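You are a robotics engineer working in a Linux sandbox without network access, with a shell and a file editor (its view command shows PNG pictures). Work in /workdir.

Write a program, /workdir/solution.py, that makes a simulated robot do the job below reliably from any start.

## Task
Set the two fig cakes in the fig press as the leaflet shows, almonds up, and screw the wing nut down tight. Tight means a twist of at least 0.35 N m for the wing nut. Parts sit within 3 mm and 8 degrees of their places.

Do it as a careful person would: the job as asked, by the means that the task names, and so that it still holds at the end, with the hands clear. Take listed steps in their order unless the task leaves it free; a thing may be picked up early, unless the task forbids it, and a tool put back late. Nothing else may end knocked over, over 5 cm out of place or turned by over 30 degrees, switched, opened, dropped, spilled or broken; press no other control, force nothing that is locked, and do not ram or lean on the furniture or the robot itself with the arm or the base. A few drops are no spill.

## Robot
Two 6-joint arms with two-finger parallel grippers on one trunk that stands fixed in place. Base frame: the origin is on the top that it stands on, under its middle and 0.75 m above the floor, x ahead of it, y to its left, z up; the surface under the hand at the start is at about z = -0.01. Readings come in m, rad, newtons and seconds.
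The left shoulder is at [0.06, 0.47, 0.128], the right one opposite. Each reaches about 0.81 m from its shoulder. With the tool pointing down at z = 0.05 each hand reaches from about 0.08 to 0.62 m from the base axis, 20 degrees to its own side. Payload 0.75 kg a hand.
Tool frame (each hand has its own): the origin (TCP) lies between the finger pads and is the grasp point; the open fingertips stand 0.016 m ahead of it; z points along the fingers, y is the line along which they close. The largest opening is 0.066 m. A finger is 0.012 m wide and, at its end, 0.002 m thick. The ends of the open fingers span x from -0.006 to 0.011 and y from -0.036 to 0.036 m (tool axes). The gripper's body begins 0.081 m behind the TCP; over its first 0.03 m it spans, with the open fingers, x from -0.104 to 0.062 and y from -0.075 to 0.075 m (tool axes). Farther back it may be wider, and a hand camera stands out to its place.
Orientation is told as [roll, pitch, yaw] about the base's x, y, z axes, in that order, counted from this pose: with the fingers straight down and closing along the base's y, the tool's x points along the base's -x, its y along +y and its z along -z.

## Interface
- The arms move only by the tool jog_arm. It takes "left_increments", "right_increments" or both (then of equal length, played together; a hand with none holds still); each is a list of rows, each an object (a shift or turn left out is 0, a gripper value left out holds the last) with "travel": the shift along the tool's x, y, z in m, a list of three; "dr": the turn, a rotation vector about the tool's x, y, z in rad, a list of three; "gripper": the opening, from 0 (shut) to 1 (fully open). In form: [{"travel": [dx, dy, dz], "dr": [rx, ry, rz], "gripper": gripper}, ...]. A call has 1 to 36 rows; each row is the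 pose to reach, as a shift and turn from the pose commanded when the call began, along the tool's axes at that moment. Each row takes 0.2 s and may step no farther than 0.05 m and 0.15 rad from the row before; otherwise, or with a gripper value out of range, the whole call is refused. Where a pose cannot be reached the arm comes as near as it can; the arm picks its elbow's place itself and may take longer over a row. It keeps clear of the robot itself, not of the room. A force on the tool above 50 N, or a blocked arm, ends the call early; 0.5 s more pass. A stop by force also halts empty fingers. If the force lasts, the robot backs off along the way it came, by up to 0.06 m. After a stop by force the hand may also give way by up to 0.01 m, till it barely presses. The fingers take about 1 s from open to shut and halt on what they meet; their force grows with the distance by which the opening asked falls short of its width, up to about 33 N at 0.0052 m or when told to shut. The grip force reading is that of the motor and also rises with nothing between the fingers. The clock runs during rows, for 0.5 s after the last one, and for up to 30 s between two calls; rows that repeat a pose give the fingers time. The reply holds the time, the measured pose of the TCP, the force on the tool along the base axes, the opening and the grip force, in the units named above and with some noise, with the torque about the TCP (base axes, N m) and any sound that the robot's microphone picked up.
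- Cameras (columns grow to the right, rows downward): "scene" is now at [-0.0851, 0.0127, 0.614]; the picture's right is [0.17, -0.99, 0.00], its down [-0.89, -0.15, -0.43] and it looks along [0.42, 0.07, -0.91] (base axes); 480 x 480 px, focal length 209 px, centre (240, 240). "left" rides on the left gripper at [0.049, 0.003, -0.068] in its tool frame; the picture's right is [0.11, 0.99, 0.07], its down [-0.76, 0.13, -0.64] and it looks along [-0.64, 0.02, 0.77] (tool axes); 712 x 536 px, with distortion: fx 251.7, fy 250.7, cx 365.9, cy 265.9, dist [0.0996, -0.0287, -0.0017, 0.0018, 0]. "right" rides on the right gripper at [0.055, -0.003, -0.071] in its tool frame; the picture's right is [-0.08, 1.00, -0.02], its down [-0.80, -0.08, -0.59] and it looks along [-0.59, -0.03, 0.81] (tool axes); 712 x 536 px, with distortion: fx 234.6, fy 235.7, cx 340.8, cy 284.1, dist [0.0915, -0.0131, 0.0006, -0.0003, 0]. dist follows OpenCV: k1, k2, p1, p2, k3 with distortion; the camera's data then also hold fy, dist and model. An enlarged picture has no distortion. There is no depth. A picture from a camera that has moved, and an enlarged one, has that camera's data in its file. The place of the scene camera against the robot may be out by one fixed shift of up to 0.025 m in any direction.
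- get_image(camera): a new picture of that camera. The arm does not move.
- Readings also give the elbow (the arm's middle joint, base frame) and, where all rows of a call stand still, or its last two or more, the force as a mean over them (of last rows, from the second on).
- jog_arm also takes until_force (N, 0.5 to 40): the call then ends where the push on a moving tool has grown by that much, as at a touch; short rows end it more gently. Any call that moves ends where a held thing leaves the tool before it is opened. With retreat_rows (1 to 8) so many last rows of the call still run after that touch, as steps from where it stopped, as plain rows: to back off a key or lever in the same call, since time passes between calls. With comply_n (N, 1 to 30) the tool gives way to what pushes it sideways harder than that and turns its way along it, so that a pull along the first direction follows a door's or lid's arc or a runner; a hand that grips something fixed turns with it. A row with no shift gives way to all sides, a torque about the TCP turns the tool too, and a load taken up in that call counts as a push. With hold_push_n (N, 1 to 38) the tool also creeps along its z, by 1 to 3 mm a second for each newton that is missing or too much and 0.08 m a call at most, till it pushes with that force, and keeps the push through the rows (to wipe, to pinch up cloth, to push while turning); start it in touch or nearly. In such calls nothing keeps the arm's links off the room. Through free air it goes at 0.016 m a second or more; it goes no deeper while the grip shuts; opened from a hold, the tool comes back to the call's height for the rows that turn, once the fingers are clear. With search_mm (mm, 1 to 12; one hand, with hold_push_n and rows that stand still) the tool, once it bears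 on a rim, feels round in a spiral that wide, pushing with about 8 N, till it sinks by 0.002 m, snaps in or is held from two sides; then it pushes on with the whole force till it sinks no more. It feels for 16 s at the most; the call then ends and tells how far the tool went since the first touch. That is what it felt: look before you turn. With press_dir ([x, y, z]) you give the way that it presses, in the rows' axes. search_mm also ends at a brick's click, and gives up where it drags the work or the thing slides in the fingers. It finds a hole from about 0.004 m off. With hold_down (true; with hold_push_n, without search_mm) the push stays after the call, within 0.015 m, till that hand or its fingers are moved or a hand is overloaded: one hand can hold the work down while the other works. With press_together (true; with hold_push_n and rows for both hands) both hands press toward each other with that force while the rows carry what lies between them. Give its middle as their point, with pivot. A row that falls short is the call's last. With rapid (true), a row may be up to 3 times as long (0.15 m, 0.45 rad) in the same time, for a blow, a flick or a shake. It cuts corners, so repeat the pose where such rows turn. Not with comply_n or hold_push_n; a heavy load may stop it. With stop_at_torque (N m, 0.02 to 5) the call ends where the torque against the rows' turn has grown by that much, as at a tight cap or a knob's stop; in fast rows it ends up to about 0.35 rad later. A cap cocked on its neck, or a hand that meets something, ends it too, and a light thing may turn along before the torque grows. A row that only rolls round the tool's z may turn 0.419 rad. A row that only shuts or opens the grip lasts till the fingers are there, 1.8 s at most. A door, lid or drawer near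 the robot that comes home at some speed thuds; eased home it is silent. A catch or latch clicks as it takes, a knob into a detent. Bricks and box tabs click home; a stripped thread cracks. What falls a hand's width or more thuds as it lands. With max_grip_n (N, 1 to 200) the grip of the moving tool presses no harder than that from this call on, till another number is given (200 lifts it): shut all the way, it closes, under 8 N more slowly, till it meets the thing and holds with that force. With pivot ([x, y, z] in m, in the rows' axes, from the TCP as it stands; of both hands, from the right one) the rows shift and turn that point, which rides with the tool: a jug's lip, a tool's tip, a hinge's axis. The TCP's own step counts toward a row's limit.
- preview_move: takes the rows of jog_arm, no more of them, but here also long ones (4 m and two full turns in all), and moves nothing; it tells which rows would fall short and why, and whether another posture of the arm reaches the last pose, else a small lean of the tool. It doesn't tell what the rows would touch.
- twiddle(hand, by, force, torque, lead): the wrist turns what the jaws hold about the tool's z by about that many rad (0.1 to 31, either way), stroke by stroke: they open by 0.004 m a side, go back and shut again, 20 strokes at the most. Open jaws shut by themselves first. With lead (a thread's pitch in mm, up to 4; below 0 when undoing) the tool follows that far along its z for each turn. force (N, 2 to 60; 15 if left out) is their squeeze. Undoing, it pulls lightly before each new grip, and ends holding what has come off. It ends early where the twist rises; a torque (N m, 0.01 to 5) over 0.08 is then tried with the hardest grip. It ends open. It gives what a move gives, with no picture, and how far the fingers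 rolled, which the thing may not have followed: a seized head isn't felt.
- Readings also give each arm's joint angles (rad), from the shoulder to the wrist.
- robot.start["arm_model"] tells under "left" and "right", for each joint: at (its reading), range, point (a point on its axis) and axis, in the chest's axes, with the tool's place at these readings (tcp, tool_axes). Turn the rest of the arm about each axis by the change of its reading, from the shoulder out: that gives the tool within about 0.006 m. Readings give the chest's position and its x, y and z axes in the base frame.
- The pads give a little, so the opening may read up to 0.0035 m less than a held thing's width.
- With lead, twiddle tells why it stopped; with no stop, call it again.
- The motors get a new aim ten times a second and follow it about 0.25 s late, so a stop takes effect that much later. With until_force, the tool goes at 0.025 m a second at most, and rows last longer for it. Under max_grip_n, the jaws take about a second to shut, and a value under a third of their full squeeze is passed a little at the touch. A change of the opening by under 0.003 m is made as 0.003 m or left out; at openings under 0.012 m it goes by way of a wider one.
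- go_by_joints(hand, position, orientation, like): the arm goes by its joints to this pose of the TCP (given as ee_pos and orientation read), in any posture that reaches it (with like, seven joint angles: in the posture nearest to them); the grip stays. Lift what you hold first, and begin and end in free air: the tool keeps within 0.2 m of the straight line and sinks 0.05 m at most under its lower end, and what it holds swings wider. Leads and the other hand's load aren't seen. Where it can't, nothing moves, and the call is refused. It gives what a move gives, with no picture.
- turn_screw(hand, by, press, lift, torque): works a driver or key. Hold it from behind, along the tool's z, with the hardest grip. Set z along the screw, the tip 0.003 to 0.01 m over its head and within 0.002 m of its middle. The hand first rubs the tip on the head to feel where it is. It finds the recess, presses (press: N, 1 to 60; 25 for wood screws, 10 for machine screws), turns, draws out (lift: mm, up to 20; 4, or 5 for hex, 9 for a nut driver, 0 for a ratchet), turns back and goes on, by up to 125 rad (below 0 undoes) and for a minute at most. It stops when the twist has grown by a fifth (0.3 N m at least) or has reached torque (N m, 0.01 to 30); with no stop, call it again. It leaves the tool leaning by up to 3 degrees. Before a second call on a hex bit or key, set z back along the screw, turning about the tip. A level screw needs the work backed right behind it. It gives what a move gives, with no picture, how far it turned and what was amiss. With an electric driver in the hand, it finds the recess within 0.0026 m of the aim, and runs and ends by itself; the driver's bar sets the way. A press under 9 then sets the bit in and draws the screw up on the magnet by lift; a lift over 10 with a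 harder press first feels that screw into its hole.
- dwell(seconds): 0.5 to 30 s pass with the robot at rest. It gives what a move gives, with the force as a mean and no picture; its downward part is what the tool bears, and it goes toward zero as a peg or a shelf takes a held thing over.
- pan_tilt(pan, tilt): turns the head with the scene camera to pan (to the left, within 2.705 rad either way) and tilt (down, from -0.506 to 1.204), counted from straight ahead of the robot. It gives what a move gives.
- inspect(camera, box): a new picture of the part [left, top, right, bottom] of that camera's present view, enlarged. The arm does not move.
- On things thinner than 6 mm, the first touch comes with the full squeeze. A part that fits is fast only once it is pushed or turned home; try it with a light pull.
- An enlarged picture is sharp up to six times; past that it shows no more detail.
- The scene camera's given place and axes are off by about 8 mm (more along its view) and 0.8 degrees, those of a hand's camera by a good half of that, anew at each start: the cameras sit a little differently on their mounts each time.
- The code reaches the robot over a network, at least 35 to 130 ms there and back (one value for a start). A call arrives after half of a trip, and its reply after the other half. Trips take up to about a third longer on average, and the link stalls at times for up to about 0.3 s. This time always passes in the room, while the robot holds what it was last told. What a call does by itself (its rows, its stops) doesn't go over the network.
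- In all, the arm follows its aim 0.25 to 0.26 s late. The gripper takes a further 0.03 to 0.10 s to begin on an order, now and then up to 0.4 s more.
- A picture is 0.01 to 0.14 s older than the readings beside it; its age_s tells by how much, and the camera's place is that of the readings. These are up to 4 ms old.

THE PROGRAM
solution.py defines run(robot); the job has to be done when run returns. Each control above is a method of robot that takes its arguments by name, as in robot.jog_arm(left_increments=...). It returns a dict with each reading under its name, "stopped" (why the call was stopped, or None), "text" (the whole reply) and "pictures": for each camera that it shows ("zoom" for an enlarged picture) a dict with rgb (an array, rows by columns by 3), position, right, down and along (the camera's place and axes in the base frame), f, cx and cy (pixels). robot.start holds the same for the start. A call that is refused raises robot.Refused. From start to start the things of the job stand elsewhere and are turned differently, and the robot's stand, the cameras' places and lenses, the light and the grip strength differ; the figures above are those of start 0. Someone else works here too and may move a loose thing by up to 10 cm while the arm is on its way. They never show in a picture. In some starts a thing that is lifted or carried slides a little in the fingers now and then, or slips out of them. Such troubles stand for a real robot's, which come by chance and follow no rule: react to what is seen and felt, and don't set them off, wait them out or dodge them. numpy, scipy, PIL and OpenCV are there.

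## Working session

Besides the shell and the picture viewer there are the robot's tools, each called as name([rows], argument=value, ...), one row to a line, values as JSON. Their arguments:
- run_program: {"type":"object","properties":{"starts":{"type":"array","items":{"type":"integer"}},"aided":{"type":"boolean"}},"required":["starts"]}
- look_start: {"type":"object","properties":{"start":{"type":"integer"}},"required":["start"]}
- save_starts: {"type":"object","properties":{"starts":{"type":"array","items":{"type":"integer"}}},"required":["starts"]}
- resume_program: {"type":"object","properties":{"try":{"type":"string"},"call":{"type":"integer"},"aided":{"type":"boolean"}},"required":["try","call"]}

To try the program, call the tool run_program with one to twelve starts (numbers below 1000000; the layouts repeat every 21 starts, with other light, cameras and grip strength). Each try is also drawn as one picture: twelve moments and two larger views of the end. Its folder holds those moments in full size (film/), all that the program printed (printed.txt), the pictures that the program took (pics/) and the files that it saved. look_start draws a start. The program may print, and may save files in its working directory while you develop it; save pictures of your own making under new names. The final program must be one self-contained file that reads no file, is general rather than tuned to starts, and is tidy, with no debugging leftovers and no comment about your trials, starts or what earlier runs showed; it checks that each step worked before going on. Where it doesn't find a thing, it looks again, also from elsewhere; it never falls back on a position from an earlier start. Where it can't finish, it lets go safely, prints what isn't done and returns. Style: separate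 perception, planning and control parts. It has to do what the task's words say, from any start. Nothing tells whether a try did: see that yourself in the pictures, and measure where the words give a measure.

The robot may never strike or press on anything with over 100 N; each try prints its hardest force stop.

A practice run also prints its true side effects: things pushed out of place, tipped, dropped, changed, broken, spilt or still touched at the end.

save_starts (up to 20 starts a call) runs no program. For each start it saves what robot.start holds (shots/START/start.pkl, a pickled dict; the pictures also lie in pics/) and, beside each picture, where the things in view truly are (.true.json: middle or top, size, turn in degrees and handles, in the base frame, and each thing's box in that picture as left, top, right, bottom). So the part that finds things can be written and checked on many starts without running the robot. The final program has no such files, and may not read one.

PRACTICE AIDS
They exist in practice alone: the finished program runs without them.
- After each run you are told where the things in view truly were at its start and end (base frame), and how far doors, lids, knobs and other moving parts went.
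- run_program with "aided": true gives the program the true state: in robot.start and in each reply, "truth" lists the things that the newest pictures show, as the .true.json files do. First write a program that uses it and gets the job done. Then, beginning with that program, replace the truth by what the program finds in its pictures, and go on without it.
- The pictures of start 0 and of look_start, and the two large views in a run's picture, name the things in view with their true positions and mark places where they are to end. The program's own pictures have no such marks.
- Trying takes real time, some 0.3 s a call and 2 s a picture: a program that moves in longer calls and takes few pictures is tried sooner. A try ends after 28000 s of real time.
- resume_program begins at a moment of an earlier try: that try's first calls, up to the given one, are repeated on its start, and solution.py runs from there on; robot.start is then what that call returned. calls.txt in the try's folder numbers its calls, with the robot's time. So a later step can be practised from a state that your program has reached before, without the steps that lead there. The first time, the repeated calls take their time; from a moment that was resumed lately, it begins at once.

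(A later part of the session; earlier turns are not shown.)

```bash
cd /workdir && cat src/70_press.py src/80_job.py
```

```text
# ======================================================================================
# Control: putting parts into the press
# ======================================================================================

class Fitter(Worker):
    """Guides a held part into its seat, and sees whether it sits there."""

    def aim_at_seat(self, arm, place):
        """Looks at what will guide the load, and tells the seat as this arm's camera sees it."""
        world = self.world
        seat = place.seat(world.base)
        tool = raised(self.tool_for(arm, seat), 20 * MM)
        if place.kind == "mould":
            views = self.look(arm, replace(world.base, solids=boss(place.x)), tool, 45 * MM)
            world.move_press(self.refit(world.base, views, freedom(1.5 * MM, 1 * MM, yaw=0.5 * DEG)))
            return place.seat(world.base)
        if place.x:
            guide = min((thing for thing in world.press if thing.kind == "mould"),
                        key=lambda thing: np.linalg.norm(thing.position - seat.frame[:3, 3]))
            meant = guide.at(replace(PLACES[0], x=place.x).seat(world.base).frame)
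        else:
            guide = meant = replace(world.base, kind="stud", solids=STUD_TIP)
        found = self.refit(guide, self.look(arm, guide, tool), freedom(1.5 * MM, 1 * MM))
        return replace(seat, frame=shifted(seat.frame, found.middle() - meant.middle()))

    def present(self, arm, place):
        """Brings the load just over what guides it; tells its seat, and the tool's pose to let go at."""
        seat = self.aim_at_seat(arm, place)
        for last in (False, True):
            tool = self.tool_for(arm, seat)
            entry = raised(tool, seat.entry - self.fall(arm, tool, seat))
            self.travel(arm, raised(entry, 20 * MM))
            if not last:
                self.see_load(arm)
        arm.approach(raised(entry, 1.5 * MM), free=7 * MM, within=0.4 * MM)
        return seat, tool

    def insert(self, arm, place):
        for _ in range(3):
            seat, tool = self.present(arm, place)
            beyond = 1.5 * MM * (self.fall(arm, tool, seat) < 0.5 * MM)
            if arm.press_down(raised(tool, -beyond), gentle=8 * MM) < 5.5 * MM:
                thing = self.let_go(arm)
                thing.frame = shifted(thing.frame, thing.at(seat.frame).middle() - thing.middle())
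                self.travel(arm, arm.goal)
                return self.check(arm, thing, seat, arm.goal)
            self.back_out(arm)
        raise Trouble(f"the {place.kind} did not go in")

    def check(self, arm, thing, seat, tool):
        """Looks, from near a tool pose, whether a loose part sits in its seat or has stuck over it."""
        arm.open_to(OPENING)
        views = self.look(arm, thing, tool, 20 * MM)
        try:
            found = self.recognise(thing, views, freedom(1 * MM, 1.5 * MM, 1.5 * DEG, 3 * DEG))
        except Trouble:
            doubt = freedom(1.5 * MM, 3 * MM, 8 * DEG, 10 * DEG)
            turns = pose(rotation=about(2, np.arange(0, PERIODS[thing.kind] or 0.1, 30 * DEG)))
            guesses = [thing.at(raised(thing.frame @ spin, height)) for spin in turns
                       for height in np.arange(0, seat.entry + 5 * MM, 7 * MM)]
            found = self.recognise(best_fit(guesses, views, doubt, self.neighbours(thing)), views, doubt / 2, thing)
        thing.frame = found.frame
        if not seat.holds(thing):
            raise Trouble(f"the {thing.kind} does not sit in its place")
        self.world.loose.remove(thing)
        self.world.press.append(thing)


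class Screwer(Fitter):
    """Runs the wing nut down and tightens it."""

    # Readings of the twist, in N m. They take in the wrist's own friction, and the stack under
    # the nut settles, so they lie well over the twist that counts as tight.
    SEATED, ENOUGH, HELD, AIM = 0.15, 0.55, 0.78, 0.95
    PUSH = 26

    @staticmethod
    def nut_tool(arm, nut):
        """The upright pose around the nut's hub from which the wrist has room to turn it."""
        hub = pose(nut.outward((0, 0, 9.5)) + PAD[2] * UP, about(2, yaw_of(nut.frame)) @ TOOL_DOWN)
        roll = arm.kin.solve(hub)[5]
        return hub @ pose(rotation=about(2, wrap(roll + 1.15, np.pi) - 1.15 - roll))

    def see_nut(self, nut, views, doubt):
        """The nut as pictures show it, also where it has not turned along with the fingers."""
        doubt, others = np.vstack([doubt, freedom(yaw=8 * DEG)]), self.neighbours(nut)
        turned = best_fit(map(nut.at, nut.frame @ pose(rotation=about(2, np.arange(0, 180, 15) * DEG))),
                          views, doubt, others)
        expected = best_fit([nut], views, doubt, others)
        return self.refit(turned if turned.quality > expected.quality + 0.03 else expected, views, doubt / 2, nut)

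    def find_nut(self, arm, nut):
        """Looks at the nut from above; where it has shifted, so has the whole press."""
        views = self.look(arm, nut, raised(self.nut_tool(arm, nut), 45 * MM), 20 * MM)
        found = self.see_nut(nut, views, freedom(3 * MM, 1.5 * MM))
        base = self.world.base
        self.world.move_press(base.at(shifted(base.frame, (found.position - nut.position) * LEVEL)))
        nut.frame = found.frame

    def screw(self, arm, nut):
        """Screws the nut down tight, and sees whether it has got down to the washer."""
        arm.open_to(OPENING)
        self.find_nut(arm, nut)
        for _ in range(4):
            self.travel(arm, raised(self.nut_tool(arm, nut), 40 * MM))
            arm.approach(self.nut_tool(arm, nut), free=27 * MM)
            try:
                self.run_down(arm, nut)
                tight = self.tighten(arm)
            finally:
                arm.give_way()
                arm.push_down(0)
                arm.open_to(OPENING)
            arm.rise(35 * MM)
            self.find_nut(arm, nut)
            if tight and self.world.base.inward(nut.position)[2] < NUT_DOWN + 4:
                return
        raise Trouble("the nut does not get tight")

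    def run_down(self, arm, nut):
        """Turns the nut, in half turns, until it bears; its wings pass between the open fingers."""
        for _ in range(20):
            arm.grip(GRIP_FORCES["nut"])
            if not 12 * MM < arm.width < 24 * MM:
                raise Trouble("the fingers did not close on the nut")
            start = arm.angles[5]
            arm.push_down(self.PUSH / 2)
            bears = arm.twist(1.4 - start, PITCH / 2, stop_at_torque=self.SEATED)
            turned = arm.angles[5] - start
            nut.frame = nut.frame @ pose(-turned / (2 * np.pi) * PITCH * UP, about(2, -turned))
            if bears:
                return
            arm.push_down(0)
            arm.open_to(OPENING)
            if arm.twist(arm.kin.solve(self.nut_tool(arm, nut))[5] - arm.wanted[5], stop_at_torque=0.1):
                raise Trouble("the open fingers met the nut")
            found = self.see_nut(nut, [self.glance(arm, nut)], freedom(1 * MM, 0.7 * MM))
            nut.frame = shifted(found.frame, -np.clip(found.position - nut.position, -1 * MM, 1 * MM))
            arm.settle(self.nut_tool(arm, nut))
        raise Trouble("the nut does not come to bear")

    def press_yaw(self, arm):
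        """How far the press is seen to be turned from where it is known to stand."""
        bar = next(thing for thing in self.world.press if thing.kind == "bar")
        found = fit(bar, [self.glance(arm, bar)], freedom(level=2 * MM, yaw=4 * DEG), self.neighbours(bar))
        return wrap(yaw_of(found.frame) - yaw_of(bar.frame))

    def tighten(self, arm):
        """Turns on in small steps, pushing down so that the press stays put; tells whether the twist held."""
        arm.grip(200)
        arm.push_down(self.PUSH)
        yaw, strained, twists = self.press_yaw(arm), 0.0, []
        while arm.wanted[5] < 2.9:
            if arm.reading("wrist_torque")[2] > self.AIM:
                arm.rest(1.5)
                if arm.reading("wrist_torque")[2] > self.HELD:
                    return True
            twists.append(arm.reading("wrist_torque")[2])
            if strained > 7 * DEG:
                strained = 0.0
                if abs(self.press_yaw(arm) - yaw) > 4 * DEG:
                    return np.median(twists[-3:]) > self.ENOUGH
            before = arm.angles[5]
            if arm.twist(np.clip((self.AIM - twists[-1]) * 6, 1, 4) * DEG):
                break
            strained += (arm.angles[5] - before) * (twists[-1] > 0.3)
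        return False


# ======================================================================================
# The job
# ======================================================================================

class Job(Screwer):
    SETBACKS = 14

    def __init__(self, robot):
        super().__init__(robot)
        self.tight = False

    def open_places(self):
        """The places of the press that are still to be filled, in the leaflet's order."""
        return PLACES[max(len(self.world.press) - 1, 0):] if self.world else PLACES

    def loads(self):
        return [arm.load for arm in self.arms.values() if arm.load]

    def nearest_arm(self, point):
        return self.take_turn(min(HANDS, key=lambda hand: np.linalg.norm(self.arms[hand].kin.shoulder - point)))

    def prepare(self):
        """Calibrates the arms and the cameras, and finds everything on the table."""
        self.withdraw()
        whole = self.cameras.picture("scene")
        tiles = self.cameras.scene_tiles(World.AREA)
        if not self.cameras.calibration:
            self.calibrate(tiles)
        self.cameras.from_scene([whole, *tiles])
        self.world, top = World(self.cameras.calibration.table), TopView(tiles, self.cameras.calibration.table)
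        self.world.find_leaflet(whole)
        self.world.find_base(top)
        for view in self.other_views(lambda: not self.world.press):
            self.world.find_base(view)
        if not self.world.press:
            raise Trouble("the press was not found")
        self.world.survey(top)
        if self.world.missing():
            raise Trouble(f"the {self.world.missing()[0]} is not among the parts that are laid out")

    def recover(self):
        """Backs out and looks at everything anew."""
        self.withdraw()
        top = TopView(self.cameras.scene_tiles(World.AREA), self.world.table)
        self.world.keep_what_stands(top)
        self.world.find_strays(top, self.loads())
        for place in self.open_places()[:1]:
            if place.kind in self.world.missing() and not self.loads():
                self.look_into(place)
        for arm in self.arms.values():
            arm.mishaps += 1
            if arm.load and (arm.mishaps > 1 or self.world.missing(self.loads())):
                self.put_away(arm)
        for view in self.other_views(lambda: self.world.missing(self.loads())):
            self.world.find_strays(view)

    def withdraw(self):
        for arm in self.arms.values():
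            if self.world and not arm.parked:
                self.back_out(arm)
            self.park(arm)

    def look_into(self, place):
        """Looks whether a missing part has fallen into its place."""
        seat = place.seat(self.world.base)
        thing = self.world.resting(place.kind).at(seat.frame)
        arm = self.nearest_arm(thing.position)
        self.world.loose.append(thing)
        try:
            self.check(arm, thing, seat, overhead(arm.kin, thing.middle() + 0.06 * UP))
        except Trouble:
            if thing.frame is seat.frame:
                self.world.loose.remove(thing)

    def other_views(self, needed):
        """Looks over the table with the hands' cameras, which see behind things, while that is needed."""
        for (hand, arm), posture in itertools.product(self.arms.items(), LOOKOUTS):
            if needed():
                self.travel(self.take_turn(hand), lookout(arm.kin, *posture))
                arm.open_to(OPENING)
                yield TopView(self.with_riders(arm, self.cameras.hand_tiles(arm)), self.world.table)

    def plan_move(self, thing, seat):
        """Chooses a hand, has it look closely at the part, and plans its move toward a seat."""
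        try:
            move = self.planner(thing).next_move(seat)
            arm, tool, hands = self.take_turn(move.hand), thing.frame @ move.grasp.frame, [move.hand]
        except Trouble:
            arm = self.nearest_arm(thing.position)
            tool, hands = overhead(arm.kin, thing.middle()), HANDS
        self.locate(arm, thing, tool)
        return self.planner(thing).next_move(seat, hands)

    def fill(self, place):
        """Brings a part into a place of the press; where one hand cannot, by way of the table."""
        for _ in range(5):
            for arm in self.arms.values():
                if arm.load:
                    return self.insert(arm, place)
            seat = place.seat(self.world.base)
            thing = choose_part(self.world, place.kind, seat)
            move = self.plan_move(thing, seat)
            arm = self.take_turn(move.hand)
            self.take(arm, thing, move.grasp)
            if move.seat is not seat:
                self.set_down(arm, move.seat)
        raise Trouble(f"the {place.kind} does not get to the press")

    def finish(self):
        nut = self.world.press[-1]
        self.screw(self.nearest_arm(nut.position), nut)
        self.tight = True

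    def advance(self, shaken):
        if not (self.world and self.world.press):
            self.prepare()
        elif shaken:
            self.recover()
        elif self.open_places():
            self.fill(self.open_places()[0])
        else:
            self.finish()

    def work(self):
        setbacks, shaken = 0, False
        while not self.tight and setbacks < self.SETBACKS:
            try:
                self.advance(shaken)
                shaken = False
            except Trouble as trouble:
                print(f"Setback: {trouble}.")
                setbacks, shaken = setbacks + 1, True

    def leave(self):
        """Sets down what a hand still holds, gets the hands clear, and tells how the job stands."""
        try:
            self.withdraw()
            for arm in self.arms.values():
                if arm.load:
                    self.put_away(arm)
                    self.withdraw()
        except Trouble as trouble:
            print(f"The hands may not be clear: {trouble}.")
        for place in self.open_places():
            print(f"Not done: a {place.kind} is not in the press.")
        print("Done: the press is assembled and its nut is tight." if self.tight else "Not done: the nut is not tight.")


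def run(robot):
    job = Job(robot)
    try:
        job.work()
    finally:
        job.leave()
```

```bash
cd /workdir && cat src/00_geometry.py src/05_solids.py src/10_parts.py
```

```text
"""Assembles the fig press: moulds, cakes, followers, bar, spring, washer and wing nut.

The file has five parts: geometry, perception, planning, control and the job itself.
Lengths are in m, angles in rad; a pose is a 4 x 4 matrix in the base frame.
"""
import copy
import itertools
from dataclasses import dataclass, field, replace
from functools import cached_property, lru_cache

import cv2
import numpy as np
from scipy.optimize import least_squares
from scipy.spatial.transform import Rotation

MM = 0.001
DEG = np.pi / 180
HANDS = ("left", "right")
SIDES = np.array([1, -1])
UP = np.array([0.0, 0.0, 1.0])
LEVEL = np.array([1.0, 1.0, 0.0])
TOOL_DOWN = np.diag([-1.0, 1.0, -1.0])


class Trouble(Exception):
    """A step did not work out; it may be tried again after a new look."""


# ======================================================================================
# Geometry
# ======================================================================================

def unit(v):
    return v / (np.linalg.norm(v, axis=-1, keepdims=True) + 1e-12)


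def wrap(angle, period=2 * np.pi):
    return (angle + period / 2) % period - period / 2


def about(axis, angle):
    """Rotation matrices about coordinate axis 0, 1 or 2."""
    angle = np.asarray(angle, float)
    i, j = (axis + 1) % 3, (axis + 2) % 3
    out = np.zeros(angle.shape + (3, 3))
    out[..., axis, axis] = 1
    out[..., i, i] = out[..., j, j] = np.cos(angle)
    out[..., j, i] = np.sin(angle)
    out[..., i, j] = -np.sin(angle)
    return out


def turn(vector):
    return cv2.Rodrigues(np.asarray(vector, float))[0]


def turn_vector(matrix):
    return Rotation.from_matrix(matrix).as_rotvec()


def pose(position=(0, 0, 0), rotation=np.eye(3)):
    position, rotation = np.asarray(position, float), np.asarray(rotation, float)
    out = np.zeros(np.broadcast_shapes(position.shape[:-1], rotation.shape[:-2]) + (4, 4))
    out[..., :3, :3], out[..., :3, 3], out[..., 3, 3] = rotation, position, 1
    return out


def inverse(frame):
    back = np.swapaxes(frame[..., :3, :3], -1, -2)
    return pose(-(back @ frame[..., :3, 3:])[..., 0], back)


def carry(frame, points):
    """Points given in a frame (or in each of several), told in that frame's parent."""
    return points @ np.swapaxes(frame[..., :3, :3], -1, -2) + (
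        frame[:3, 3] if frame.ndim == 2 else frame[..., None, :3, 3])


def shifted(frame, vector):
    return pose(vector) @ frame


def raised(frame, height):
    return shifted(frame, np.multiply.outer(height, UP))


def yaw_of(frame):
    return np.arctan2(frame[1, 0], frame[0, 0])


def tilt_of(frame):
    return np.arccos(np.clip(frame[2, 2], -1, 1))


class Kinematics:
    """One arm. Its angles: waist, shoulder, elbow, forearm roll, wrist pitch, wrist roll."""

    FLANGE = np.array([[0.0, 0, 1], [0, 1, 0], [-1, 0, 0]])

    def __init__(self, model, chest):
        self.offsets, self.foot, self.flawless = np.zeros(6), np.eye(4), self
        real = [i for i, axis in enumerate(model["axis"]) if np.any(axis)]
        points = np.array(model["point"])[real] + chest
        tool = pose(np.add(model["tcp"], chest), np.transpose(model["tool_axes"]))
        self.shoulder = points[1]
        self.upper = np.linalg.norm(points[2] - points[1])
        self.fore = np.linalg.norm(points[4] - points[2])
        self.hand = np.linalg.norm(tool[:3, 3] - points[4])
        angles = self.solve(tool)
        nudged = self.tool(angles + 0.1 * np.eye(6))[:, :3, :3]
        axes = turn_vector(nudged @ tool[:3, :3].T)
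        sign = np.sign(np.sum(axes * np.array(model["axis"])[real], axis=1))
        spans = np.array(model["range"])[real] - np.array(model["at"])[real, None]
        self.limits = np.sort(angles[:, None] + sign[:, None] * spans, axis=1)

    def with_errors(self, offsets, shift, tilt):
        """The same arm with its joints' zeros off, and its foot shifted and tilted."""
        arm = copy.copy(self)
        arm.offsets = offsets
        arm.foot = pose(self.shoulder + shift, turn([*tilt, 0])) @ pose(-self.shoulder)
        return arm

    def tool(self, q):
        q = q + self.offsets
        upper_arm = about(2, q[..., 0]) @ about(1, q[..., 1])
        forearm = upper_arm @ about(1, q[..., 2] - np.pi / 2)
        hand = forearm @ about(0, q[..., 3]) @ about(1, q[..., 4]) @ about(0, q[..., 5])
        position = self.upper * upper_arm[..., 2] + self.fore * forearm[..., 0] + self.hand * hand[..., 0]
        return self.foot @ pose(self.shoulder + position, hand @ self.FLANGE)

    def solve(self, tool):
        """Angles for tool poses, with the elbow up; NaN where a pose is too far."""
        tool = inverse(self.foot) @ tool
        wrist = tool[..., :3, 3] - self.hand * tool[..., :3, 2] - self.shoulder
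        waist = np.arctan2(wrist[..., 1], wrist[..., 0])
        out, high = np.hypot(wrist[..., 0], wrist[..., 1]), wrist[..., 2]
        cos = (out ** 2 + high ** 2 - self.upper ** 2 - self.fore ** 2) / (2 * self.upper * self.fore)
        elbow = np.arccos(np.where(np.abs(cos) < 1, cos, np.nan))
        shoulder = np.arctan2(out, high) - np.arctan2(
            self.fore * np.sin(elbow), self.upper + self.fore * cos)
        forearm = about(2, waist) @ about(1, shoulder + elbow - np.pi / 2)
        m = np.swapaxes(forearm, -1, -2) @ tool[..., :3, :3] @ self.FLANGE.T
        return np.stack([waist, shoulder, elbow, np.arctan2(m[..., 1, 0], -m[..., 2, 0]),
                         np.arctan2(np.hypot(m[..., 1, 0], m[..., 2, 0]), m[..., 0, 0]),
                         np.arctan2(m[..., 0, 1], m[..., 0, 2])], axis=-1) - self.offsets

    def spare(self, q):
        """How far the angles are from their nearest limit; below 0 where out of reach."""
        room = np.minimum(q - self.limits[:, 0], self.limits[:, 1] - q).min(axis=-1)
        return np.nan_to_num(room, nan=-1.0)


class Prism:
    """A convex solid between two polygons with matching corners; marks are lines drawn on it."""

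    bore = None

    def __init__(self, first, second, marks=()):
        first, second = np.asarray(first, float), np.asarray(second, float)
        self.marks = list(marks)
        self.corners = np.vstack([first, second])
        self.middle = self.corners.mean(axis=0)
        ahead = np.roll(np.arange(len(first)), -1)
        caps = [np.cross(cap, cap[ahead]).sum(axis=0) for cap in (first, second)]
        normals = unit(np.vstack([np.cross(first[ahead] - first, second - first)] + caps))
        anchors = np.vstack([first, first[0], second[0]])
        normals *= np.sign(np.sum(normals * (anchors - self.middle), axis=1, keepdims=True))
        self.planes = normals, np.sum(normals * anchors, axis=1)
        self.lines = [*zip(first, first[ahead]), *zip(second, second[ahead]), *zip(first, second)]

    def moved(self, x, z):
        return Prism(*np.split(self.corners + (x, 0, z), 2), [np.add(mark, (x, 0, z)) for mark in self.marks])

    def edges(self, eye, spacing):
        """Points along the solid's edges, hidden ones too, and the edges' directions there."""
        return dotted(self.lines + self.marks, spacing)

    def distance(self, points):
        """About how far points are outside; below 0 inside."""
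        outside = (points @ self.planes[0].T - self.planes[1]).max(axis=-1)
        return outside if self.bore is None else np.maximum(outside, -self.bore.distance(points))

    def span(self, points, eye, swell):
        """The shares of the way from each point to the eye where it enters and leaves the solid."""
        gap = self.planes[1] + swell - points @ self.planes[0].T
        rate = (eye - points) @ self.planes[0].T + 1e-12
        share = gap / rate
        return np.where(rate < 0, share, 0).max(axis=1), np.where(rate > 0, share, 1).min(axis=1)

    def hides(self, points, eye, swell):
        """Whether the solid, swollen a little, stands between each point and the eye."""
        enter, leave = self.span(points, eye, swell)
        inside = leave - enter
        if self.bore is not None:
            first, last = self.bore.span(points, eye, -swell)
            inside -= np.maximum(np.minimum(leave, last) - np.maximum(enter, first), 0)
        return inside > 1e-5


class Drum(Prism):
    """An upright cylinder or cone, with or without a bore; low and high are (radius, height)."""

    def __init__(self, low, high, bore=0.0, x=0.0, foot_shows=True, marks=()):
        self.low, self.high, self.x = low, high, x
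        self.bore_radius, self.foot_shows = bore, foot_shows
        super().__init__(self._ring(*low, 24)[0], self._ring(*high, 24)[0], marks)
        self.rings = [high] + [low] * foot_shows
        if bore:
            self.bore = Drum((1.01 * bore, -999), (1.01 * bore, 999), x=x)
            self.rings += [(bore, height) for _, height in self.rings]

    def moved(self, x, z):
        return Drum(np.add(self.low, (0, z)), np.add(self.high, (0, z)), self.bore_radius, self.x + x,
                    self.foot_shows, [np.add(mark, (x, 0, z)) for mark in self.marks])

    def _ring(self, radius, height, count):
        axes = about(2, np.arange(count) * 2 * np.pi / count)
        return radius * axes[..., 0] + (self.x, 0, height), axes[..., 1]

    def edges(self, eye, spacing):
        parts = [self._ring(r, z, max(int(2 * np.pi * r / spacing), 8)) for r, z in self.rings]
        (r0, z0), (r1, z1) = self.low, self.high
        ratio = (r0 + (r1 - r0) * (eye[2] - z0) / (z1 - z0)) / np.hypot(eye[0] - self.x, eye[1])
        sides = about(2, np.arctan2(eye[1], eye[0] - self.x) + np.arccos(np.clip(ratio, -1, 1)) * SIDES)
        flanks = [(r0 * side + (self.x, 0, z0), r1 * side + (self.x, 0, z1)) for side in sides[..., 0]]
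        return joined(parts + [dotted(flanks * int(abs(ratio) < 1) + self.marks, spacing)])


def joined(parts):
    return tuple(np.concatenate(column) for column in zip(*parts))


def dotted(lines, spacing):
    """Evenly spaced points along a list of lines, and the lines' directions there."""
    starts, ends = np.reshape(lines, (-1, 2, 3)).swapaxes(0, 1)
    reached = np.cumsum(np.linalg.norm(ends - starts, axis=1))
    marks = np.arange(spacing / 2, reached.max(initial=0), spacing)
    line = np.searchsorted(reached, marks)
    directions = unit(ends - starts)[line]
    return ends[line] - directions * (reached[line] - marks)[:, None], directions


def loop(points):
    return list(zip(points, np.roll(points, -1, axis=0)))


def extruded(outline, axis, low, high, marks=()):
    """A polygon drawn out along a coordinate axis."""
    return Prism(*[np.insert(np.asarray(outline, float), axis, at, axis=1) for at in (low, high)], marks)


def box(x, y, z, marks=()):
    return extruded([(x[0], y[0]), (x[1], y[0]), (x[1], y[1]), (x[0], y[1])], 2, *z, marks)


@dataclass(eq=False)
class Thing:
    """A shape, which is a list of solids drawn in mm, at a pose and a scale."""

    kind: str
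    solids: list
    frame: np.ndarray
    scale: float = 1.0
    quality: float = 0.0

    @property
    def position(self):
        return self.frame[:3, 3]

    def at(self, frame):
        return replace(self, frame=frame)

    def outward(self, points):
        return carry(self.frame, np.asarray(points, float) * (self.scale * MM))

    def inward(self, points):
        return carry(inverse(self.frame), points) / (self.scale * MM)

    def corners(self):
        return self.outward(np.vstack([solid.corners for solid in self.solids]))

    def middle(self):
        corners = np.vstack([solid.corners for solid in self.solids])
        return self.outward((corners.min(axis=0) + corners.max(axis=0)) / 2)

    def radius(self):
        return np.linalg.norm(self.corners() - self.middle(), axis=1).max()

    def distance(self, points):
        local = self.inward(points)
        return np.min([solid.distance(local) for solid in self.solids], axis=0) * self.scale * MM

    def hides(self, points, eye, swell=-0.15):
        points, eye = self.inward(points), self.inward(eye)
        return np.any([solid.hides(points, eye, swell) for solid in self.solids], axis=0)

    def outline(self, eye, spacing):
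        """The points of its edges that an eye sees, spacing mm apart, and their directions."""
        points, tangents = joined([solid.edges(self.inward(eye), spacing) for solid in self.solids])
        points = self.outward(points)
        seen = ~self.hides(points, eye)
        return points[seen], tangents[seen] @ self.frame[:3, :3].T


# ======================================================================================
# The things of the job, drawn in mm at their nominal size, each with its foot at z = 0
# ======================================================================================

def mirrored(outline):
    return [np.array(outline) * (side, 1) for side in SIDES]


def oval(x, z, long, short):
    angles = np.arange(16) * np.pi / 8
    return np.column_stack([x + long * np.cos(angles), short * np.sin(angles), np.full(16, z)])


def leaflet_frame(left, right, low, high):
    slope = np.array([0, np.sin(28 * DEG), np.cos(28 * DEG)])
    return loop([(x, -0.2, 0) + up * slope
                 for x, up in ((left, low), (right, low), (right, high), (left, high))])


def boss(x):
    return [Drum((25.7, PLATE_TOP), (25.7, BOSS_TOP - 1.4), x=x, foot_shows=False),
            Drum((25.7, BOSS_TOP - 1.4), (24.6, BOSS_TOP), x=x, foot_shows=False)]


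PLATE_TOP, BOSS_TOP, BOSS_X, STUD_TOP = 28, 34, 70, 167.5
CAKE_WIDTH, CAKE_TOP, ALMOND_RING = 50, 26.2, 13.5
STUD_TIP = [Drum((4, 148), (4, STUD_TOP - 3), foot_shows=False),
            Drum((4, STUD_TOP - 3), (2.7, STUD_TOP), foot_shows=False)]
ALMONDS = [line for axes in about(2, np.arange(5) * 72 * DEG)
           for line in loop(oval(ALMOND_RING, CAKE_TOP + 0.6, 5.8, 3.4) @ axes.T)]

PEGS = [Drum((3, 8), (3, 24)), Drum((4, 8), (4, 22), x=65)]

SHAPES = {
    "base": [box((-124.2, 124.2), (-54.4, 54.4), (0, PLATE_TOP - 2)), *boss(BOSS_X), *boss(-BOSS_X),
             Drum((11.1, PLATE_TOP), (11.1, 31), foot_shows=False),
             Drum((3.8, 31), (3.9, 148), foot_shows=False), *STUD_TIP],
    "mould": [Drum((29.4, 0), (29.4, 48), bore=27)],
    "cake": [Drum((25, 0), (25, 24)), Drum((25, 24), (23, CAKE_TOP), foot_shows=False, marks=ALMONDS)],
    "follower": [Drum((25.5, 0), (25.5, 17)), box((-15, 15), (-10.5, 10.5), (17, 34)),
                 *[extruded(cheek, 0, -15, 15) for cheek in mirrored(
                     [(10.4, 17), (19.9, 17), (19.9, 44.5), (18.4, 46), (11.9, 46), (10.4, 44.5)])]],
    "bar": [box((-100, 100), (-10, 10), (0, 18), loop(oval(0, 18, 4.7, 4.7)) + loop(oval(0, 0, 4.7, 4.7)))],
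    "spring": [Drum((8.7, 0), (8.7, 30), bore=4.7)],
    "washer": [Drum((13, 0), (13, 5), bore=4.5)],
    "nut": [Drum((10.3, 0), (9, 14.7), bore=4.3),
            *[extruded(wing, 1, -1.65, 1.65) for wing in mirrored(
                [(8, 3.2), (19.2, 5.5), (27, 16.7), (24.5, 26), (15.8, 26), (8, 11.3)])]],
    "peg board": [box((-100, 100), (-40, 40), (0, 8))],
    "fig board": [box((-85, 85), (-44.5, 44.5), (0, 10))],
    "leaflet": [extruded([(0, 0), (192, 0), (141.4, 266)], 0, -210, 210,
                         leaflet_frame(-203, 0, 8, 94) + leaflet_frame(23.5, 179, 12.7, 78)
                         + leaflet_frame(-102, 102, 94, 182))],
}

# The turn about its own z after which a thing looks the same again; 0 for round things.
PERIODS = {"base": np.pi, "mould": 0, "cake": 72 * DEG, "follower": np.pi, "bar": np.pi, "spring": 0,
           "washer": 0, "nut": np.pi, "peg board": np.pi, "fig board": np.pi, "leaflet": 2 * np.pi}


def finger_pieces(width, first, second):
    """Both fingers between two cuts, each given as x from, x to, inner y, outer y and z."""
    def cut(side, x0, x1, inner, outer, z):
        return [(x, side * (width / MM / 2 + y), z)
                for x, y in ((x0, inner), (x1, inner), (x1, outer), (x0, outer))]

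    return [Prism(cut(side, *first), cut(side, *second)) for side in SIDES]


OPENING = 66 * MM
FINGER_TIP, FINGER_KNUCKLE, FINGER_ROOT = (
    (-1.3, 8.7, 0, 0.2, 16), (-18.2, 17.6, 4.6, 23.6, -31), (-30, 33, 7.8, 25.5, -64))
HAND_BODY = [box((-36, 20), (-74, 74), (-100, -64)), box((-108, -36), (-25, 25), (-135, -81)),
             Drum((42, -230), (42, -100))]
HAND_CAMERA = box((40, 64), (-12, 12), (-95, -64))
ARM_FOOT = [box((-160, 106), (-110, 110), (-10, -4)), Drum((108, 0), (108, 76)), Drum((80, 0), (80, 95)),
            Drum((58, 0), (58, 170)), box((-160, 0), (-55, 55), (0, 75))]
MAST = [Drum((52, -10), (52, 50)), extruded([(35, 0), (-130, 600), (-200, 600), (-35, 0)], 1, -35, 35)]
ROBOT_BODY = [Thing("robot", ARM_FOOT, pose((0.06, y, 0))) for y in 0.47 * SIDES] + [Thing("robot", MAST, pose())]


def hand_shape(width):
    return (finger_pieces(width, FINGER_TIP, FINGER_KNUCKLE)
            + finger_pieces(width, FINGER_KNUCKLE, FINGER_ROOT) + HAND_BODY)
```

```bash
cd /workdir && cat src/30_world.py src/40_plan.py
```

```text
# ======================================================================================
# Perception: what stands where
# ======================================================================================

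# Turns (axis, angle) that take a part from upright to the other ways in which it can lie.
RESTS = {"mould": [(0, 90)], "cake": [(0, 90), (0, 180)], "bar": [(0, 90)], "spring": [(0, 90)],
         "follower": [(0, 101), (1, 110), (0, 90), (1, 90), (0, 180)], "nut": [(0, 95), (0, 123)]}

# The order in which parts are looked for, and how high over the table they are kept (mm).
STORED_AT = {"bar": 0, "mould": 0, "cake": 10, "follower": 0, "nut": 8, "washer": 20, "spring": 8}
COUNTS = {"bar": 1, "mould": 2, "cake": 2, "follower": 2, "nut": 1, "washer": 1, "spring": 1}
BOARDS = {"fig board": ["cake"], "peg board": ["spring", "washer", "nut"]}
SCALES = (0.93, 0.98, 1.03, 1.08)


def rests(kind):
    return [np.eye(3)] + [about(axis, angle * DEG) for axis, angle in RESTS.get(kind, ())]


class World:
    """All that is known of the things on the table."""

    AREA = np.array([(-0.08, -0.55), (0.64, 0.6)])
    LEAFLET_AREA = np.array([(0.2, -0.6), (0.75, 0.7)])
    SEEN = 0.36

    def __init__(self, table):
        self.table, self.scale = table, 1.0
        self.fixed = list(ROBOT_BODY)
        self.loose = []
        self.press = []
        self.doubted = []
        self.failed_grips = []
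        self.ground = [thing.position for thing in self.fixed]

    @property
    def things(self):
        return self.fixed + self.loose + self.press

    @property
    def base(self):
        return self.press[0]

    def resting(self, kind, rotation=np.eye(3), level=0.0, scale=None):
        """A thing at x = y = 0 whose lowest point is so many of its mm over the table."""
        thing = Thing(kind, SHAPES[kind], pose(rotation=rotation), scale or self.scale)
        lift = self.table + level * thing.scale * MM - thing.corners()[:, 2].min()
        return thing.at(raised(thing.frame, lift))

    def _of_unknown_size(self, kind, top, area):
        models = [self.resting(kind, scale=scale) for scale in SCALES]
        return search(top, models, area, self.things, growth=0.02)[0]

    def find_leaflet(self, whole_view):
        leaflet = self._of_unknown_size("leaflet", TopView([whole_view], 0.3), self.LEAFLET_AREA)
        if leaflet.quality > 0.3:
            self.fixed.append(leaflet)

    def find_base(self, top):
        base = self._of_unknown_size("base", top, self.AREA)
        if base.quality > self.SEEN:
            self.press, self.scale = [base], base.scale
            self.ground += list(base.corners())

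    def survey(self, top):
        """Takes in the first look over the table, at which the parts are still laid out."""
        for kind, level in STORED_AT.items():
            self._find_parts(top, [self.resting(kind, level=level)], COUNTS[kind])
        for kind, carries in BOARDS.items():
            parts = [thing for thing in self.loose if thing.kind in carries]
            middle = np.median([thing.position[:2] for thing in parts], axis=0) if parts else None
            board = self._of_unknown_size(kind, top, middle - 0.07 * SIDES[:, None] if parts else self.AREA)
            self.fixed.append(board)
            for spring in [thing for thing in parts if thing.kind == "spring"]:
                toward = pose(rotation=about(2, np.pi * (board.inward(spring.position)[0] < 0)))
                self.fixed.append(Thing("pegs", PEGS, board.frame @ toward, self.scale))

    def keep_what_stands(self, top):
        """Follows the press, and forgets the loose parts that are no longer seen where they were."""
        whole = self._assembly()
        model = whole.at(pose(whole.position * UP))
        found = max(self._seen_again(top, whole, ()),
                    *search(top, [model], whole.position[:2] - 0.13 * SIDES[:, None], tries=1),
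                    key=lambda thing: thing.quality)
        if found.quality < 0.3:
            raise Trouble("the press is not seen")
        spin = wrap(yaw_of(found.frame) - yaw_of(whole.frame), np.pi)
        self.move_press(whole.at(pose(found.position, about(2, spin) @ whole.frame[:3, :3])))
        self.ground += list(self.base.corners())
        self.loose = [thing for thing in self.loose if self._seen_again(top, thing, self.things).quality > 0.33]

    def find_strays(self, top, held=()):
        """Searches for the missing parts, however they may lie."""
        for kind in STORED_AT:
            self._find_parts(top, [self.resting(kind, rotation) for rotation in rests(kind)],
                             self.missing(held).count(kind), self._settled)

    def missing(self, held=()):
        """The kinds of the parts whose place is not known, one entry for each part."""
        known = [thing.kind for thing in (*self.things, *held)]
        return [kind for kind, count in COUNTS.items() for _ in range(count - known.count(kind))]

    def doubt(self, thing):
        """Forgets a part that a closer look did not bear out; the second time, for good."""
        self.loose.remove(thing)
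        self.doubted.append(thing)

    def _is_mirage(self, thing):
        return sum(other.kind == thing.kind and np.linalg.norm(other.middle() - thing.middle()) < 8 * MM
                   and abs(tilt_of(other.frame) - tilt_of(thing.frame)) < 0.3 for other in self.doubted) > 1

    @staticmethod
    def _seen_again(top, thing, others):
        doubt = np.vstack([freedom(level=1.5 * MM, yaw=1 * DEG), along_sight(thing, top.frame, 2 * MM)])
        return fit(thing, views_of(thing, top.views), doubt, others, points=250)

    def _assembly(self):
        """The base and all that is on it, but for the nut's wings, as one thing."""
        solids = []
        for thing in self.press:
            x, _, z = self.base.inward(thing.middle()) - thing.inward(thing.middle())
            solids += [solid.moved(x, z) for solid in thing.solids[:1 if thing.kind == "nut" else None]]
        return replace(self.base, solids=solids)

    def _settled(self, thing, eye):
        """A thing that seems to lie on the table, moved toward the eye onto the slab that it lies on."""
        sight = eye - thing.middle()
        for slab in [self.base] + [board for board in self.fixed if board.kind in BOARDS]:
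            thickness = slab.solids[0].corners[:, 2].max()
            moved_up = thing.at(shifted(thing.frame, sight * thickness * slab.scale * MM / sight[2]))
            if slab.solids[0].distance(slab.inward(moved_up.middle()) * LEVEL + UP) < 0:
                return moved_up
        return thing

    def _find_parts(self, top, models, count, settle=None):
        tries = count + (7 if settle else 3)
        for thing in search(top, models, self.AREA, self.things, tries, depth=4 * MM, settle=settle) if count else ():
            taken = any(overlap(thing, other) or in_line(thing, other, top.frame[:3, 3]) for other in self.loose)
            if count and thing.quality > self.SEEN and not taken and not self._is_mirage(thing):
                self.loose.append(thing)
                self.ground += list(thing.corners())
                count -= 1

    def move_press(self, base):
        """Takes in a new pose of the base, which carries all that is on it."""
        step = base.frame @ inverse(self.base.frame)
        for thing in self.press:
            thing.frame = step @ thing.frame


# ======================================================================================
# Planning
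# ======================================================================================

def skin(solids, spacing):
    """Points, in m, along the edges and just under the faces of solids drawn in mm."""
    points = []
    for solid in solids:
        lines = [np.linspace(low, high, int((high - low) / spacing) + 2)
                 for low, high in zip(solid.corners.min(axis=0), solid.corners.max(axis=0))]
        grid = np.stack(np.meshgrid(*lines), axis=-1).reshape(-1, 3)
        points += [grid[np.abs(solid.distance(grid)) < 0.15 * spacing], solid.corners]
    return MM * np.vstack(points)


BODY_POINTS = skin(HAND_BODY + [HAND_CAMERA], 9)


def hand_points(width):
    lines = [line for finger in hand_shape(width)[:4] for line in finger.lines]
    tips = np.vstack([finger.corners[:4] for finger in hand_shape(width + 3 * MM)[:2]])
    return np.vstack([MM * tips, MM * dotted(lines, 7)[0], BODY_POINTS])


class Relief:
    """A height map of the table, against which the hand and its load are kept clear.

    Ground far from everything that was seen counts as taken up by unknown things. The map is kept
    widened by several margins; in the last, which is for travel, the robot's body is swollen too.
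    """

    CELL, CORNER, SHAPE = 2 * MM, np.array([-0.3, -0.85]), (600, 850)
    MARGINS = np.array([2, 5, 9, 14, 22]) * MM
    UNKNOWN_HEIGHT, KNOWN_BORDER, BODY_SWELL = 0.17, 0.085, 1.15

    def __init__(self, world, without=None):
        self.table = world.table
        hull = cv2.convexHull(self.cells(np.array(world.ground))[:, ::-1].astype(np.int32))
        away = cv2.distanceTransform(cv2.fillConvexPoly(np.ones(self.SHAPE, np.uint8), hull, 0),
                                     cv2.DIST_L2, 3) * self.CELL
        self.heights = (world.table + self.UNKNOWN_HEIGHT * (away > self.KNOWN_BORDER)).astype(np.float32)
        for thing in world.things:
            if thing is not without:
                self._draw(thing)
        if without is not None:
            foot = without.corners()[:, 2].min()
            self.heights[np.abs(self.heights - foot) < 5 * MM] = foot
        self.widened = [self._widen(margin) for margin in self.MARGINS]
        for part in ROBOT_BODY:
            self._draw(replace(part, scale=self.BODY_SWELL))
        self.widened.append(self._widen(self.MARGINS[-1]))

    def _widen(self, margin):
        size = 2 * round(margin / self.CELL) + 1
        return cv2.dilate(self.heights, cv2.getStructuringElement(cv2.MORPH_ELLIPSE, (size, size)))

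    def cells(self, points):
        return np.clip((points[..., :2] - self.CORNER) / self.CELL + 0.5,
                       0, np.array(self.SHAPE) - 1).astype(int)

    def _draw(self, thing):
        for solid in thing.solids:
            cells = self.cells(thing.outward(solid.corners))
            part = tuple(slice(low, high + 1) for low, high in zip(cells.min(axis=0), cells.max(axis=0)))
            places = self.CORNER + self.CELL * np.mgrid[part].reshape(2, -1).T
            below = np.insert(places, 2, -0.2, axis=1)
            enter, leave = solid.span(thing.inward(below), thing.inward(below + UP), 0.0)
            tops = np.where(leave > enter, leave - 0.2, -1).reshape(self.heights[part].shape)
            self.heights[part] = np.maximum(self.heights[part], tops)

    def under(self, points, level=0):
        """The greatest height within one of the margins of each point."""
        return self.widened[level].take(self.cells(points) @ (self.SHAPE[1], 1))

    def lifts(self, tools, points, levels=range(len(MARGINS))):
        """How far each tool pose has to rise to keep each margin; fingertips may come close."""
        spots = carry(tools, points)
        cells = self.cells(spots) @ (self.SHAPE[1], 1)
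        share = np.clip((FINGER_TIP[-1] * MM - points[:, 2]) / 0.08, 0.02, 1)
        return np.array([(self.widened[level].take(cells) + self.MARGINS[level] * share
                          - spots[..., 2]).max(axis=-1) for level in levels])

    def travel_lift(self, tools, points, gap=18 * MM):
        spots = carry(tools, points)
        return (self.under(spots, -1) + gap - spots[..., 2]).max(axis=-1, initial=0)


@dataclass
class Hold:
    """Where the pads take a part (mm), along which of its axes they close, and on what width."""

    point: tuple
    axis: int
    width: float
    cost: float = 0.0


HOLDS = {
    "mould": [Hold((0, 0, 34), 0, 58.8)],
    "cake": [Hold((0, 0, 21), 0, 50), Hold((0, 0, 14), 0, 50, 1.5)],
    "follower": [Hold((0, 0, 35), 1, 39.8), Hold((0, 0, 28), 0, 30, 0.3)],
    "bar": [Hold((0, 0, 11), 1, 20), Hold((0, 0, 9), 2, 18, 1.0),
            *[Hold((x, 0, 11), 1, 20, 1.5) for x in 18 * SIDES]],
    "spring": [Hold((0, 0, 22), 0, 17.4), Hold((0, 0, 15), 0, 17.4, 1.0)],
    "washer": [Hold((0, 0, 2), 0, 26), Hold((0, 0, 6.9), 0, 26, 0.5), Hold((0, 0, 8), 0, 26, 1.2)],
    "nut": [Hold((-2.5, 0, 9.5), 1, 20)],
}
PAD = np.array([2.5, 0, 10]) * MM
ALIKE_UPSIDE_DOWN = ("mould", "bar", "spring", "washer")


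@dataclass
class Grasp:
    frame: np.ndarray
    width: float
    cost: float = 0.0

    @property
    def opening(self):
        return min(self.width + 12 * MM, OPENING)


@dataclass
class Seat:
    """Where a part is to go: its pose, the height over it at which the part first meets what
    guides it, and the greatest height from which it may be let go."""

    frame: np.ndarray
    entry: float = 0.0
    drop: float = 0.0
    plumb: bool = False

    def holds(self, thing):
        """Whether a part sits in the seat, as nearly as pictures can tell."""
        error = inverse(self.frame) @ thing.frame
        tilt = abs(wrap(tilt_of(error), np.pi * (1 if thing.kind in ALIKE_UPSIDE_DOWN else 2)))
        spin = abs(wrap(yaw_of(error), np.pi)) * (thing.kind in ("follower", "bar"))
        away = np.linalg.norm(thing.middle() - thing.at(self.frame).middle())
        return away < 4.5 * MM and tilt < 7 * DEG and spin < 6 * DEG


@dataclass
class Move:
    cost: float
    hand: str = None
    grasp: Grasp = None
    seat: Seat = None


def grasps_of(thing):
    return [Grasp(pose(np.multiply(hold.point, thing.scale * MM),
                       closing[hold.axis] @ about(1, lean * DEG) @ TOOL_DOWN) @ pose(-PAD),
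                  hold.width * thing.scale * MM, hold.cost)
            for closing in [(about(2, np.pi / 2), np.eye(3), about(0, np.pi / 2))]
            for hold in HOLDS[thing.kind] for lean in (*range(-40, 41, 10), *np.outer(
                SIDES, (50, 65, 80, 95, 110, 130, 145)).ravel())]


def twins(kind):
    """The motions, in a part's own frame, after which it fills the same space."""
    step = 180 if PERIODS[kind] == np.pi else 15
    turns = pose(rotation=about(2, np.arange(0, 360, step) * DEG))
    if kind not in ALIKE_UPSIDE_DOWN:
        return turns
    flip = pose((0, 0, SHAPES[kind][0].corners[:, 2].max() * MM), about(0, np.pi))
    return np.concatenate([turns, turns @ flip])


def reach_cost(kin, tools):
    """Grows as the arm is stretched out or nears a limit; infinite where it does not reach."""
    q = kin.solve(tools)
    spare = kin.spare(q)
    cost = 4 * np.maximum(1.1 - q[..., 2], 0) ** 2 + 8 * np.maximum(0.35 - spare, 0) ** 2
    return np.where((spare > 0.08) & (q[..., 2] > 0.3) & (q[..., 4] > 0.3), cost, np.inf)


def body_cost(kin, tools, points):
    """Grows as the robot, by its own readings, takes the hand to come too near its body."""
    cost = np.zeros(len(tools))
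    for part in ROBOT_BODY:
        if np.linalg.norm(tools[:, :3, 3] - part.position, axis=1).min() < 0.24:
            spots = carry(kin.flawless.tool(np.nan_to_num(kin.solve(tools))), points)
            cost += (np.maximum(16 * MM - part.distance(spots).min(axis=1), 0) / (3 * MM)) ** 2
    return cost


class Planner:
    """Chooses the hand, the grasp and, where one move will not do, a place to set a part down."""

    TIGHTNESS_COSTS = np.array([5.0, 2.2, 1.0, 0.35, 0.0])
    HOVER, RELAY_COST = 0.035, 2.0

    def __init__(self, world, arms, thing):
        self.world, self.arms, self.thing = world, arms, thing
        self.relief = Relief(world, without=thing)
        self.twins = twins(thing.kind)
        self.twins[:, :3, 3] *= thing.scale

    def rate(self, seat, grasp):
        """For a part at a seat: the tool's poses, and each hand's costs for them."""
        tools = seat.frame @ self.twins @ grasp.frame
        lean = np.arccos(np.clip(-tools[:, 2, 2], -1, 1))
        cost = np.where(lean < (8 if seat.plumb else 62) * DEG, (lean / (32 * DEG)) ** 2, np.inf)
        for failed in self.world.failed_grips:
            cost += 3 * (np.linalg.norm((tools - failed)[:, :3] * (0.03, 0.03, 0.03, 1), axis=(1, 2)) < 0.016)
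        costs = np.array([cost + np.maximum(reach_cost(kin, tools),
                                            reach_cost(kin, raised(tools, seat.entry + self.HOVER)))
                          + 0.02 * np.abs(np.nan_to_num(kin.solve(tools)[:, 5]))
                          for kin in map(self.arms.get, HANDS)])
        some = np.isfinite(costs).any(axis=0)
        if some.any():
            points = hand_points(grasp.opening)
            lifts = np.maximum(self.relief.lifts(tools[some], points), 0)
            options = np.where(lifts <= seat.drop, self.TIGHTNESS_COSTS[:, None] + 20 * lifts, np.inf)
            costs[:, some] += options.min(axis=0) + [body_cost(self.arms[hand], tools[some], points[::5])
                                                     for hand in HANDS]
            tools[some] = raised(tools[some], np.choose(options.argmin(axis=0), lifts))
        return tools, costs

    def best_tool(self, hand, seat, grasp):
        """The best pose of a hand to leave the part at a seat."""
        tools, costs = self.rate(seat, grasp)
        costs = costs[HANDS.index(hand)]
        if np.isinf(costs.min()):
            raise Trouble(f"the {self.thing.kind} cannot be set down as it is held")
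        return tools[costs.argmin()]

    def _table(self, seat, grasps):
        """Costs by grasp, hand and twin."""
        return np.array([self.rate(seat, grasp)[1] + grasp.cost / 2 for grasp in grasps])

    def _best(self, grasps, taking, putting, seat):
        costs = taking.min(axis=2) + putting.min(axis=2)
        index, hand = np.unravel_index(costs.argmin(), costs.shape)
        twin = self.twins[taking[index, hand].argmin()]
        return Move(costs.min(), HANDS[hand], replace(grasps[index], frame=twin @ grasps[index].frame), seat)

    def _free_places(self, rotation, near, count):
        """Free places on the bare table, by how near they are to the farthest of some points."""
        model = self.world.resting(self.thing.kind, rotation)
        round_ = PERIODS[model.kind] != np.pi and abs(rotation[2, 2]) > 0.99
        yaws = np.arange(0, 1 if round_ else 180 if rotation[2, 2] > 0.99 else 360, 20) * DEG
        spots = np.mgrid[0.06:0.5:0.012, -0.3:0.3:0.012, 0:1].reshape(3, -1).T
        frames = (pose(spots[:, None], about(2, yaws)) @ model.frame).reshape(-1, 4, 4)
        outline = carry(frames, skin(model.solids, 12)[::2] * model.scale)
        crowded = [self.relief.under(outline, level).max(axis=1) > self.world.table + 5.5 * MM
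                   for level in (2, 4)]
        far = np.linalg.norm(frames[:, None, :2, 3] - np.array(near)[:, :2], axis=-1).max(axis=1)
        far = np.where(crowded[0], np.inf, far + 0.03 * crowded[1])
        for _ in range(count):
            best = frames[far.argmin()]
            if np.isfinite(far.min()):
                yield Seat(best, drop=7 * MM if model.kind == "washer" else 1 * MM)
            far[np.linalg.norm((frames - best)[:, :3] * (0.03, 0.03, 0.03, 1), axis=(1, 2)) < 0.025] = np.inf

    def place_near(self, hand, tool, grasp):
        """A free place at which a hand can leave the part as it holds it."""
        options = [(self.rate(place, grasp)[1][HANDS.index(hand)].min() + 3 * number, place)
                   for number, rotation in enumerate(rests(self.thing.kind)[:2])
                   for near in ([tool[:3, 3]], [tool[:3, 3], self.arms[hand].shoulder])
                   for place in self._free_places(rotation, near, 25)]
        cost, place = min(options, key=lambda option: option[0], default=(np.inf, None))
        if np.isinf(cost):
            raise Trouble(f"there is no free place for the {self.thing.kind}")
        return place

    def open_ground(self, hand):
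        """An upright pose of a hand, just over the table, as far from everything as can be."""
        room = cv2.distanceTransform((self.relief.heights < self.world.table + MM).astype(np.uint8), cv2.DIST_L2, 3)
        spots = np.mgrid[0.1:0.45:0.01, -0.45:0.45:0.01, 0:1].reshape(3, -1).T
        tools = pose(spots + (self.world.table + 22 * MM) * UP, TOOL_DOWN)
        costs = reach_cost(self.arms[hand], tools) - room[tuple(self.relief.cells(spots).T)]
        return tools[costs.argmin()]

    def next_move(self, seat, hands=HANDS):
        """The best move of the part to its seat, or else toward it, by one of some hands."""
        grasps = grasps_of(self.thing)
        taking = self._table(Seat(self.thing.frame), grasps)
        taking[:, [hand not in hands for hand in HANDS]] = np.inf
        putting = self._table(seat, grasps)
        moves = [self._best(grasps, taking, putting, seat)]
        if moves[0].cost > taking.min() + putting.min() + self.RELAY_COST:
            tilt = min(map(tilt_of, self.thing.frame @ self.twins))
            shoulders = [kin.shoulder for kin in self.arms.values()]
            for rotation in rests(self.thing.kind)[:1 if tilt < 2.4 else 2]:
                places = [*self._free_places(rotation, shoulders, 24),
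                          *self._free_places(rotation, [self.thing.position], 12 * (tilt > 0.5))]
                for place in places:
                    there = self._table(place, grasps)
                    move = self._best(grasps, taking, there, place)
                    if place.drop > 1 * MM:
                        there = self._table(Seat(place.frame), grasps)
                    onward = self._best(grasps, there, putting, None).cost
                    move.cost += self.RELAY_COST + (min(onward, 15) if tilt > 0.5 else onward)
                    moves.append(move)
        best = min(moves, key=lambda move: move.cost)
        if np.isinf(best.cost):
            raise Trouble(f"there is no way to move the {self.thing.kind}")
        return best


def route(kin, start, target, relief, points):
    """Joint angles along which the hand and its load pass clear of everything to a pose,
    or to the lowest clear place over it."""
    shares = np.linspace(0, 1, 41)
    direct = kin.tool(start + shares[:, None] * (kin.solve(target) - start))
    outward = unit((direct[:, :3, 3] - kin.shoulder) * LEVEL)
    best, least = None, np.inf
    for bulge in (0, -0.04, -0.09, -0.15, -0.22, 0.05, 0.1) if not np.isnan(direct).any() else ():
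        tools = shifted(direct, bulge * np.sin(np.pi * shares)[:, None] * outward)
        lifts = relief.travel_lift(tools, points)
        along = np.cumsum(np.linalg.norm(np.diff(tools[:, :3, 3], axis=0, prepend=tools[:1, :3, 3]), axis=1)
                          + 1 * MM)
        lifts = np.max(lifts - 1.2 * np.maximum(np.abs(along - along[:, None]) - 0.01, 0), axis=1)
        last = relief.travel_lift(target, points)
        tools = np.concatenate([raised(tools[0], np.linspace(0, lifts[0], 5)), raised(tools, lifts),
                                raised(target, np.linspace(lifts[-1], last, 5))])
        path = kin.solve(tools)
        length = np.linalg.norm(np.diff(tools[:, :3, 3], axis=0) * (1, 1, 2), axis=1).sum()
        if kin.spare(path).min() > 0.02 and path[:, 2].min() > 0.2 and length < least:
            best, least = path[1:], length
    if best is None:
        raise Trouble("there is no clear way for the arm")
    return best


def viewpoints(kin, tool, camera, thing, riders, others, relief, points):
    """Two clear poses near a tool pose from which its camera sees a thing well, at an angle.

    The camera is given in the tool's frame, as are the riders: the hand and its load.
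    """
    tools = shifted(tool, np.mgrid[-0.075:0.08:0.025, -0.075:0.08:0.025, 0:1].reshape(3, -1).T)
    tools = raised(tools, relief.travel_lift(tools, points))
    tools = tools[np.isfinite(reach_cost(kin, tools))]
    if len(tools) < 2:
        raise Trouble(f"there is no place from which to look at the {thing.kind}")
    eyes, scores = (tools @ camera.frame)[:, :3, 3], []
    for option, eye in zip(tools, eyes):
        outline = thing.outline(eye, thing.radius() / MM / 6)[0]
        local = carry(inverse(option), outline)
        pixels, seen = camera.project(local)
        seen &= np.all((pixels > 25) & (pixels < camera.size - 25), axis=1)
        for rider in riders:
            seen &= ~rider.hides(local, camera.eye, 4.0)
        for other in others:
            seen &= ~other.hides(outline, eye)
        detour = np.linalg.norm((option - tool)[:2, 3])
        scores.append(seen.mean() ** 2 / (np.linalg.norm(eye - thing.middle()) + 0.5 * detour))
    sights = unit(eyes - thing.middle())
    angles = np.minimum(np.linalg.norm(sights - sights[:, None], axis=-1), 0.45)
    pair = np.unravel_index(np.argmax(np.outer(scores, scores) * angles), angles.shape)
    return sorted(tools[list(pair)], key=lambda option: -np.linalg.norm((option - tool)[:3, 3]))
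```

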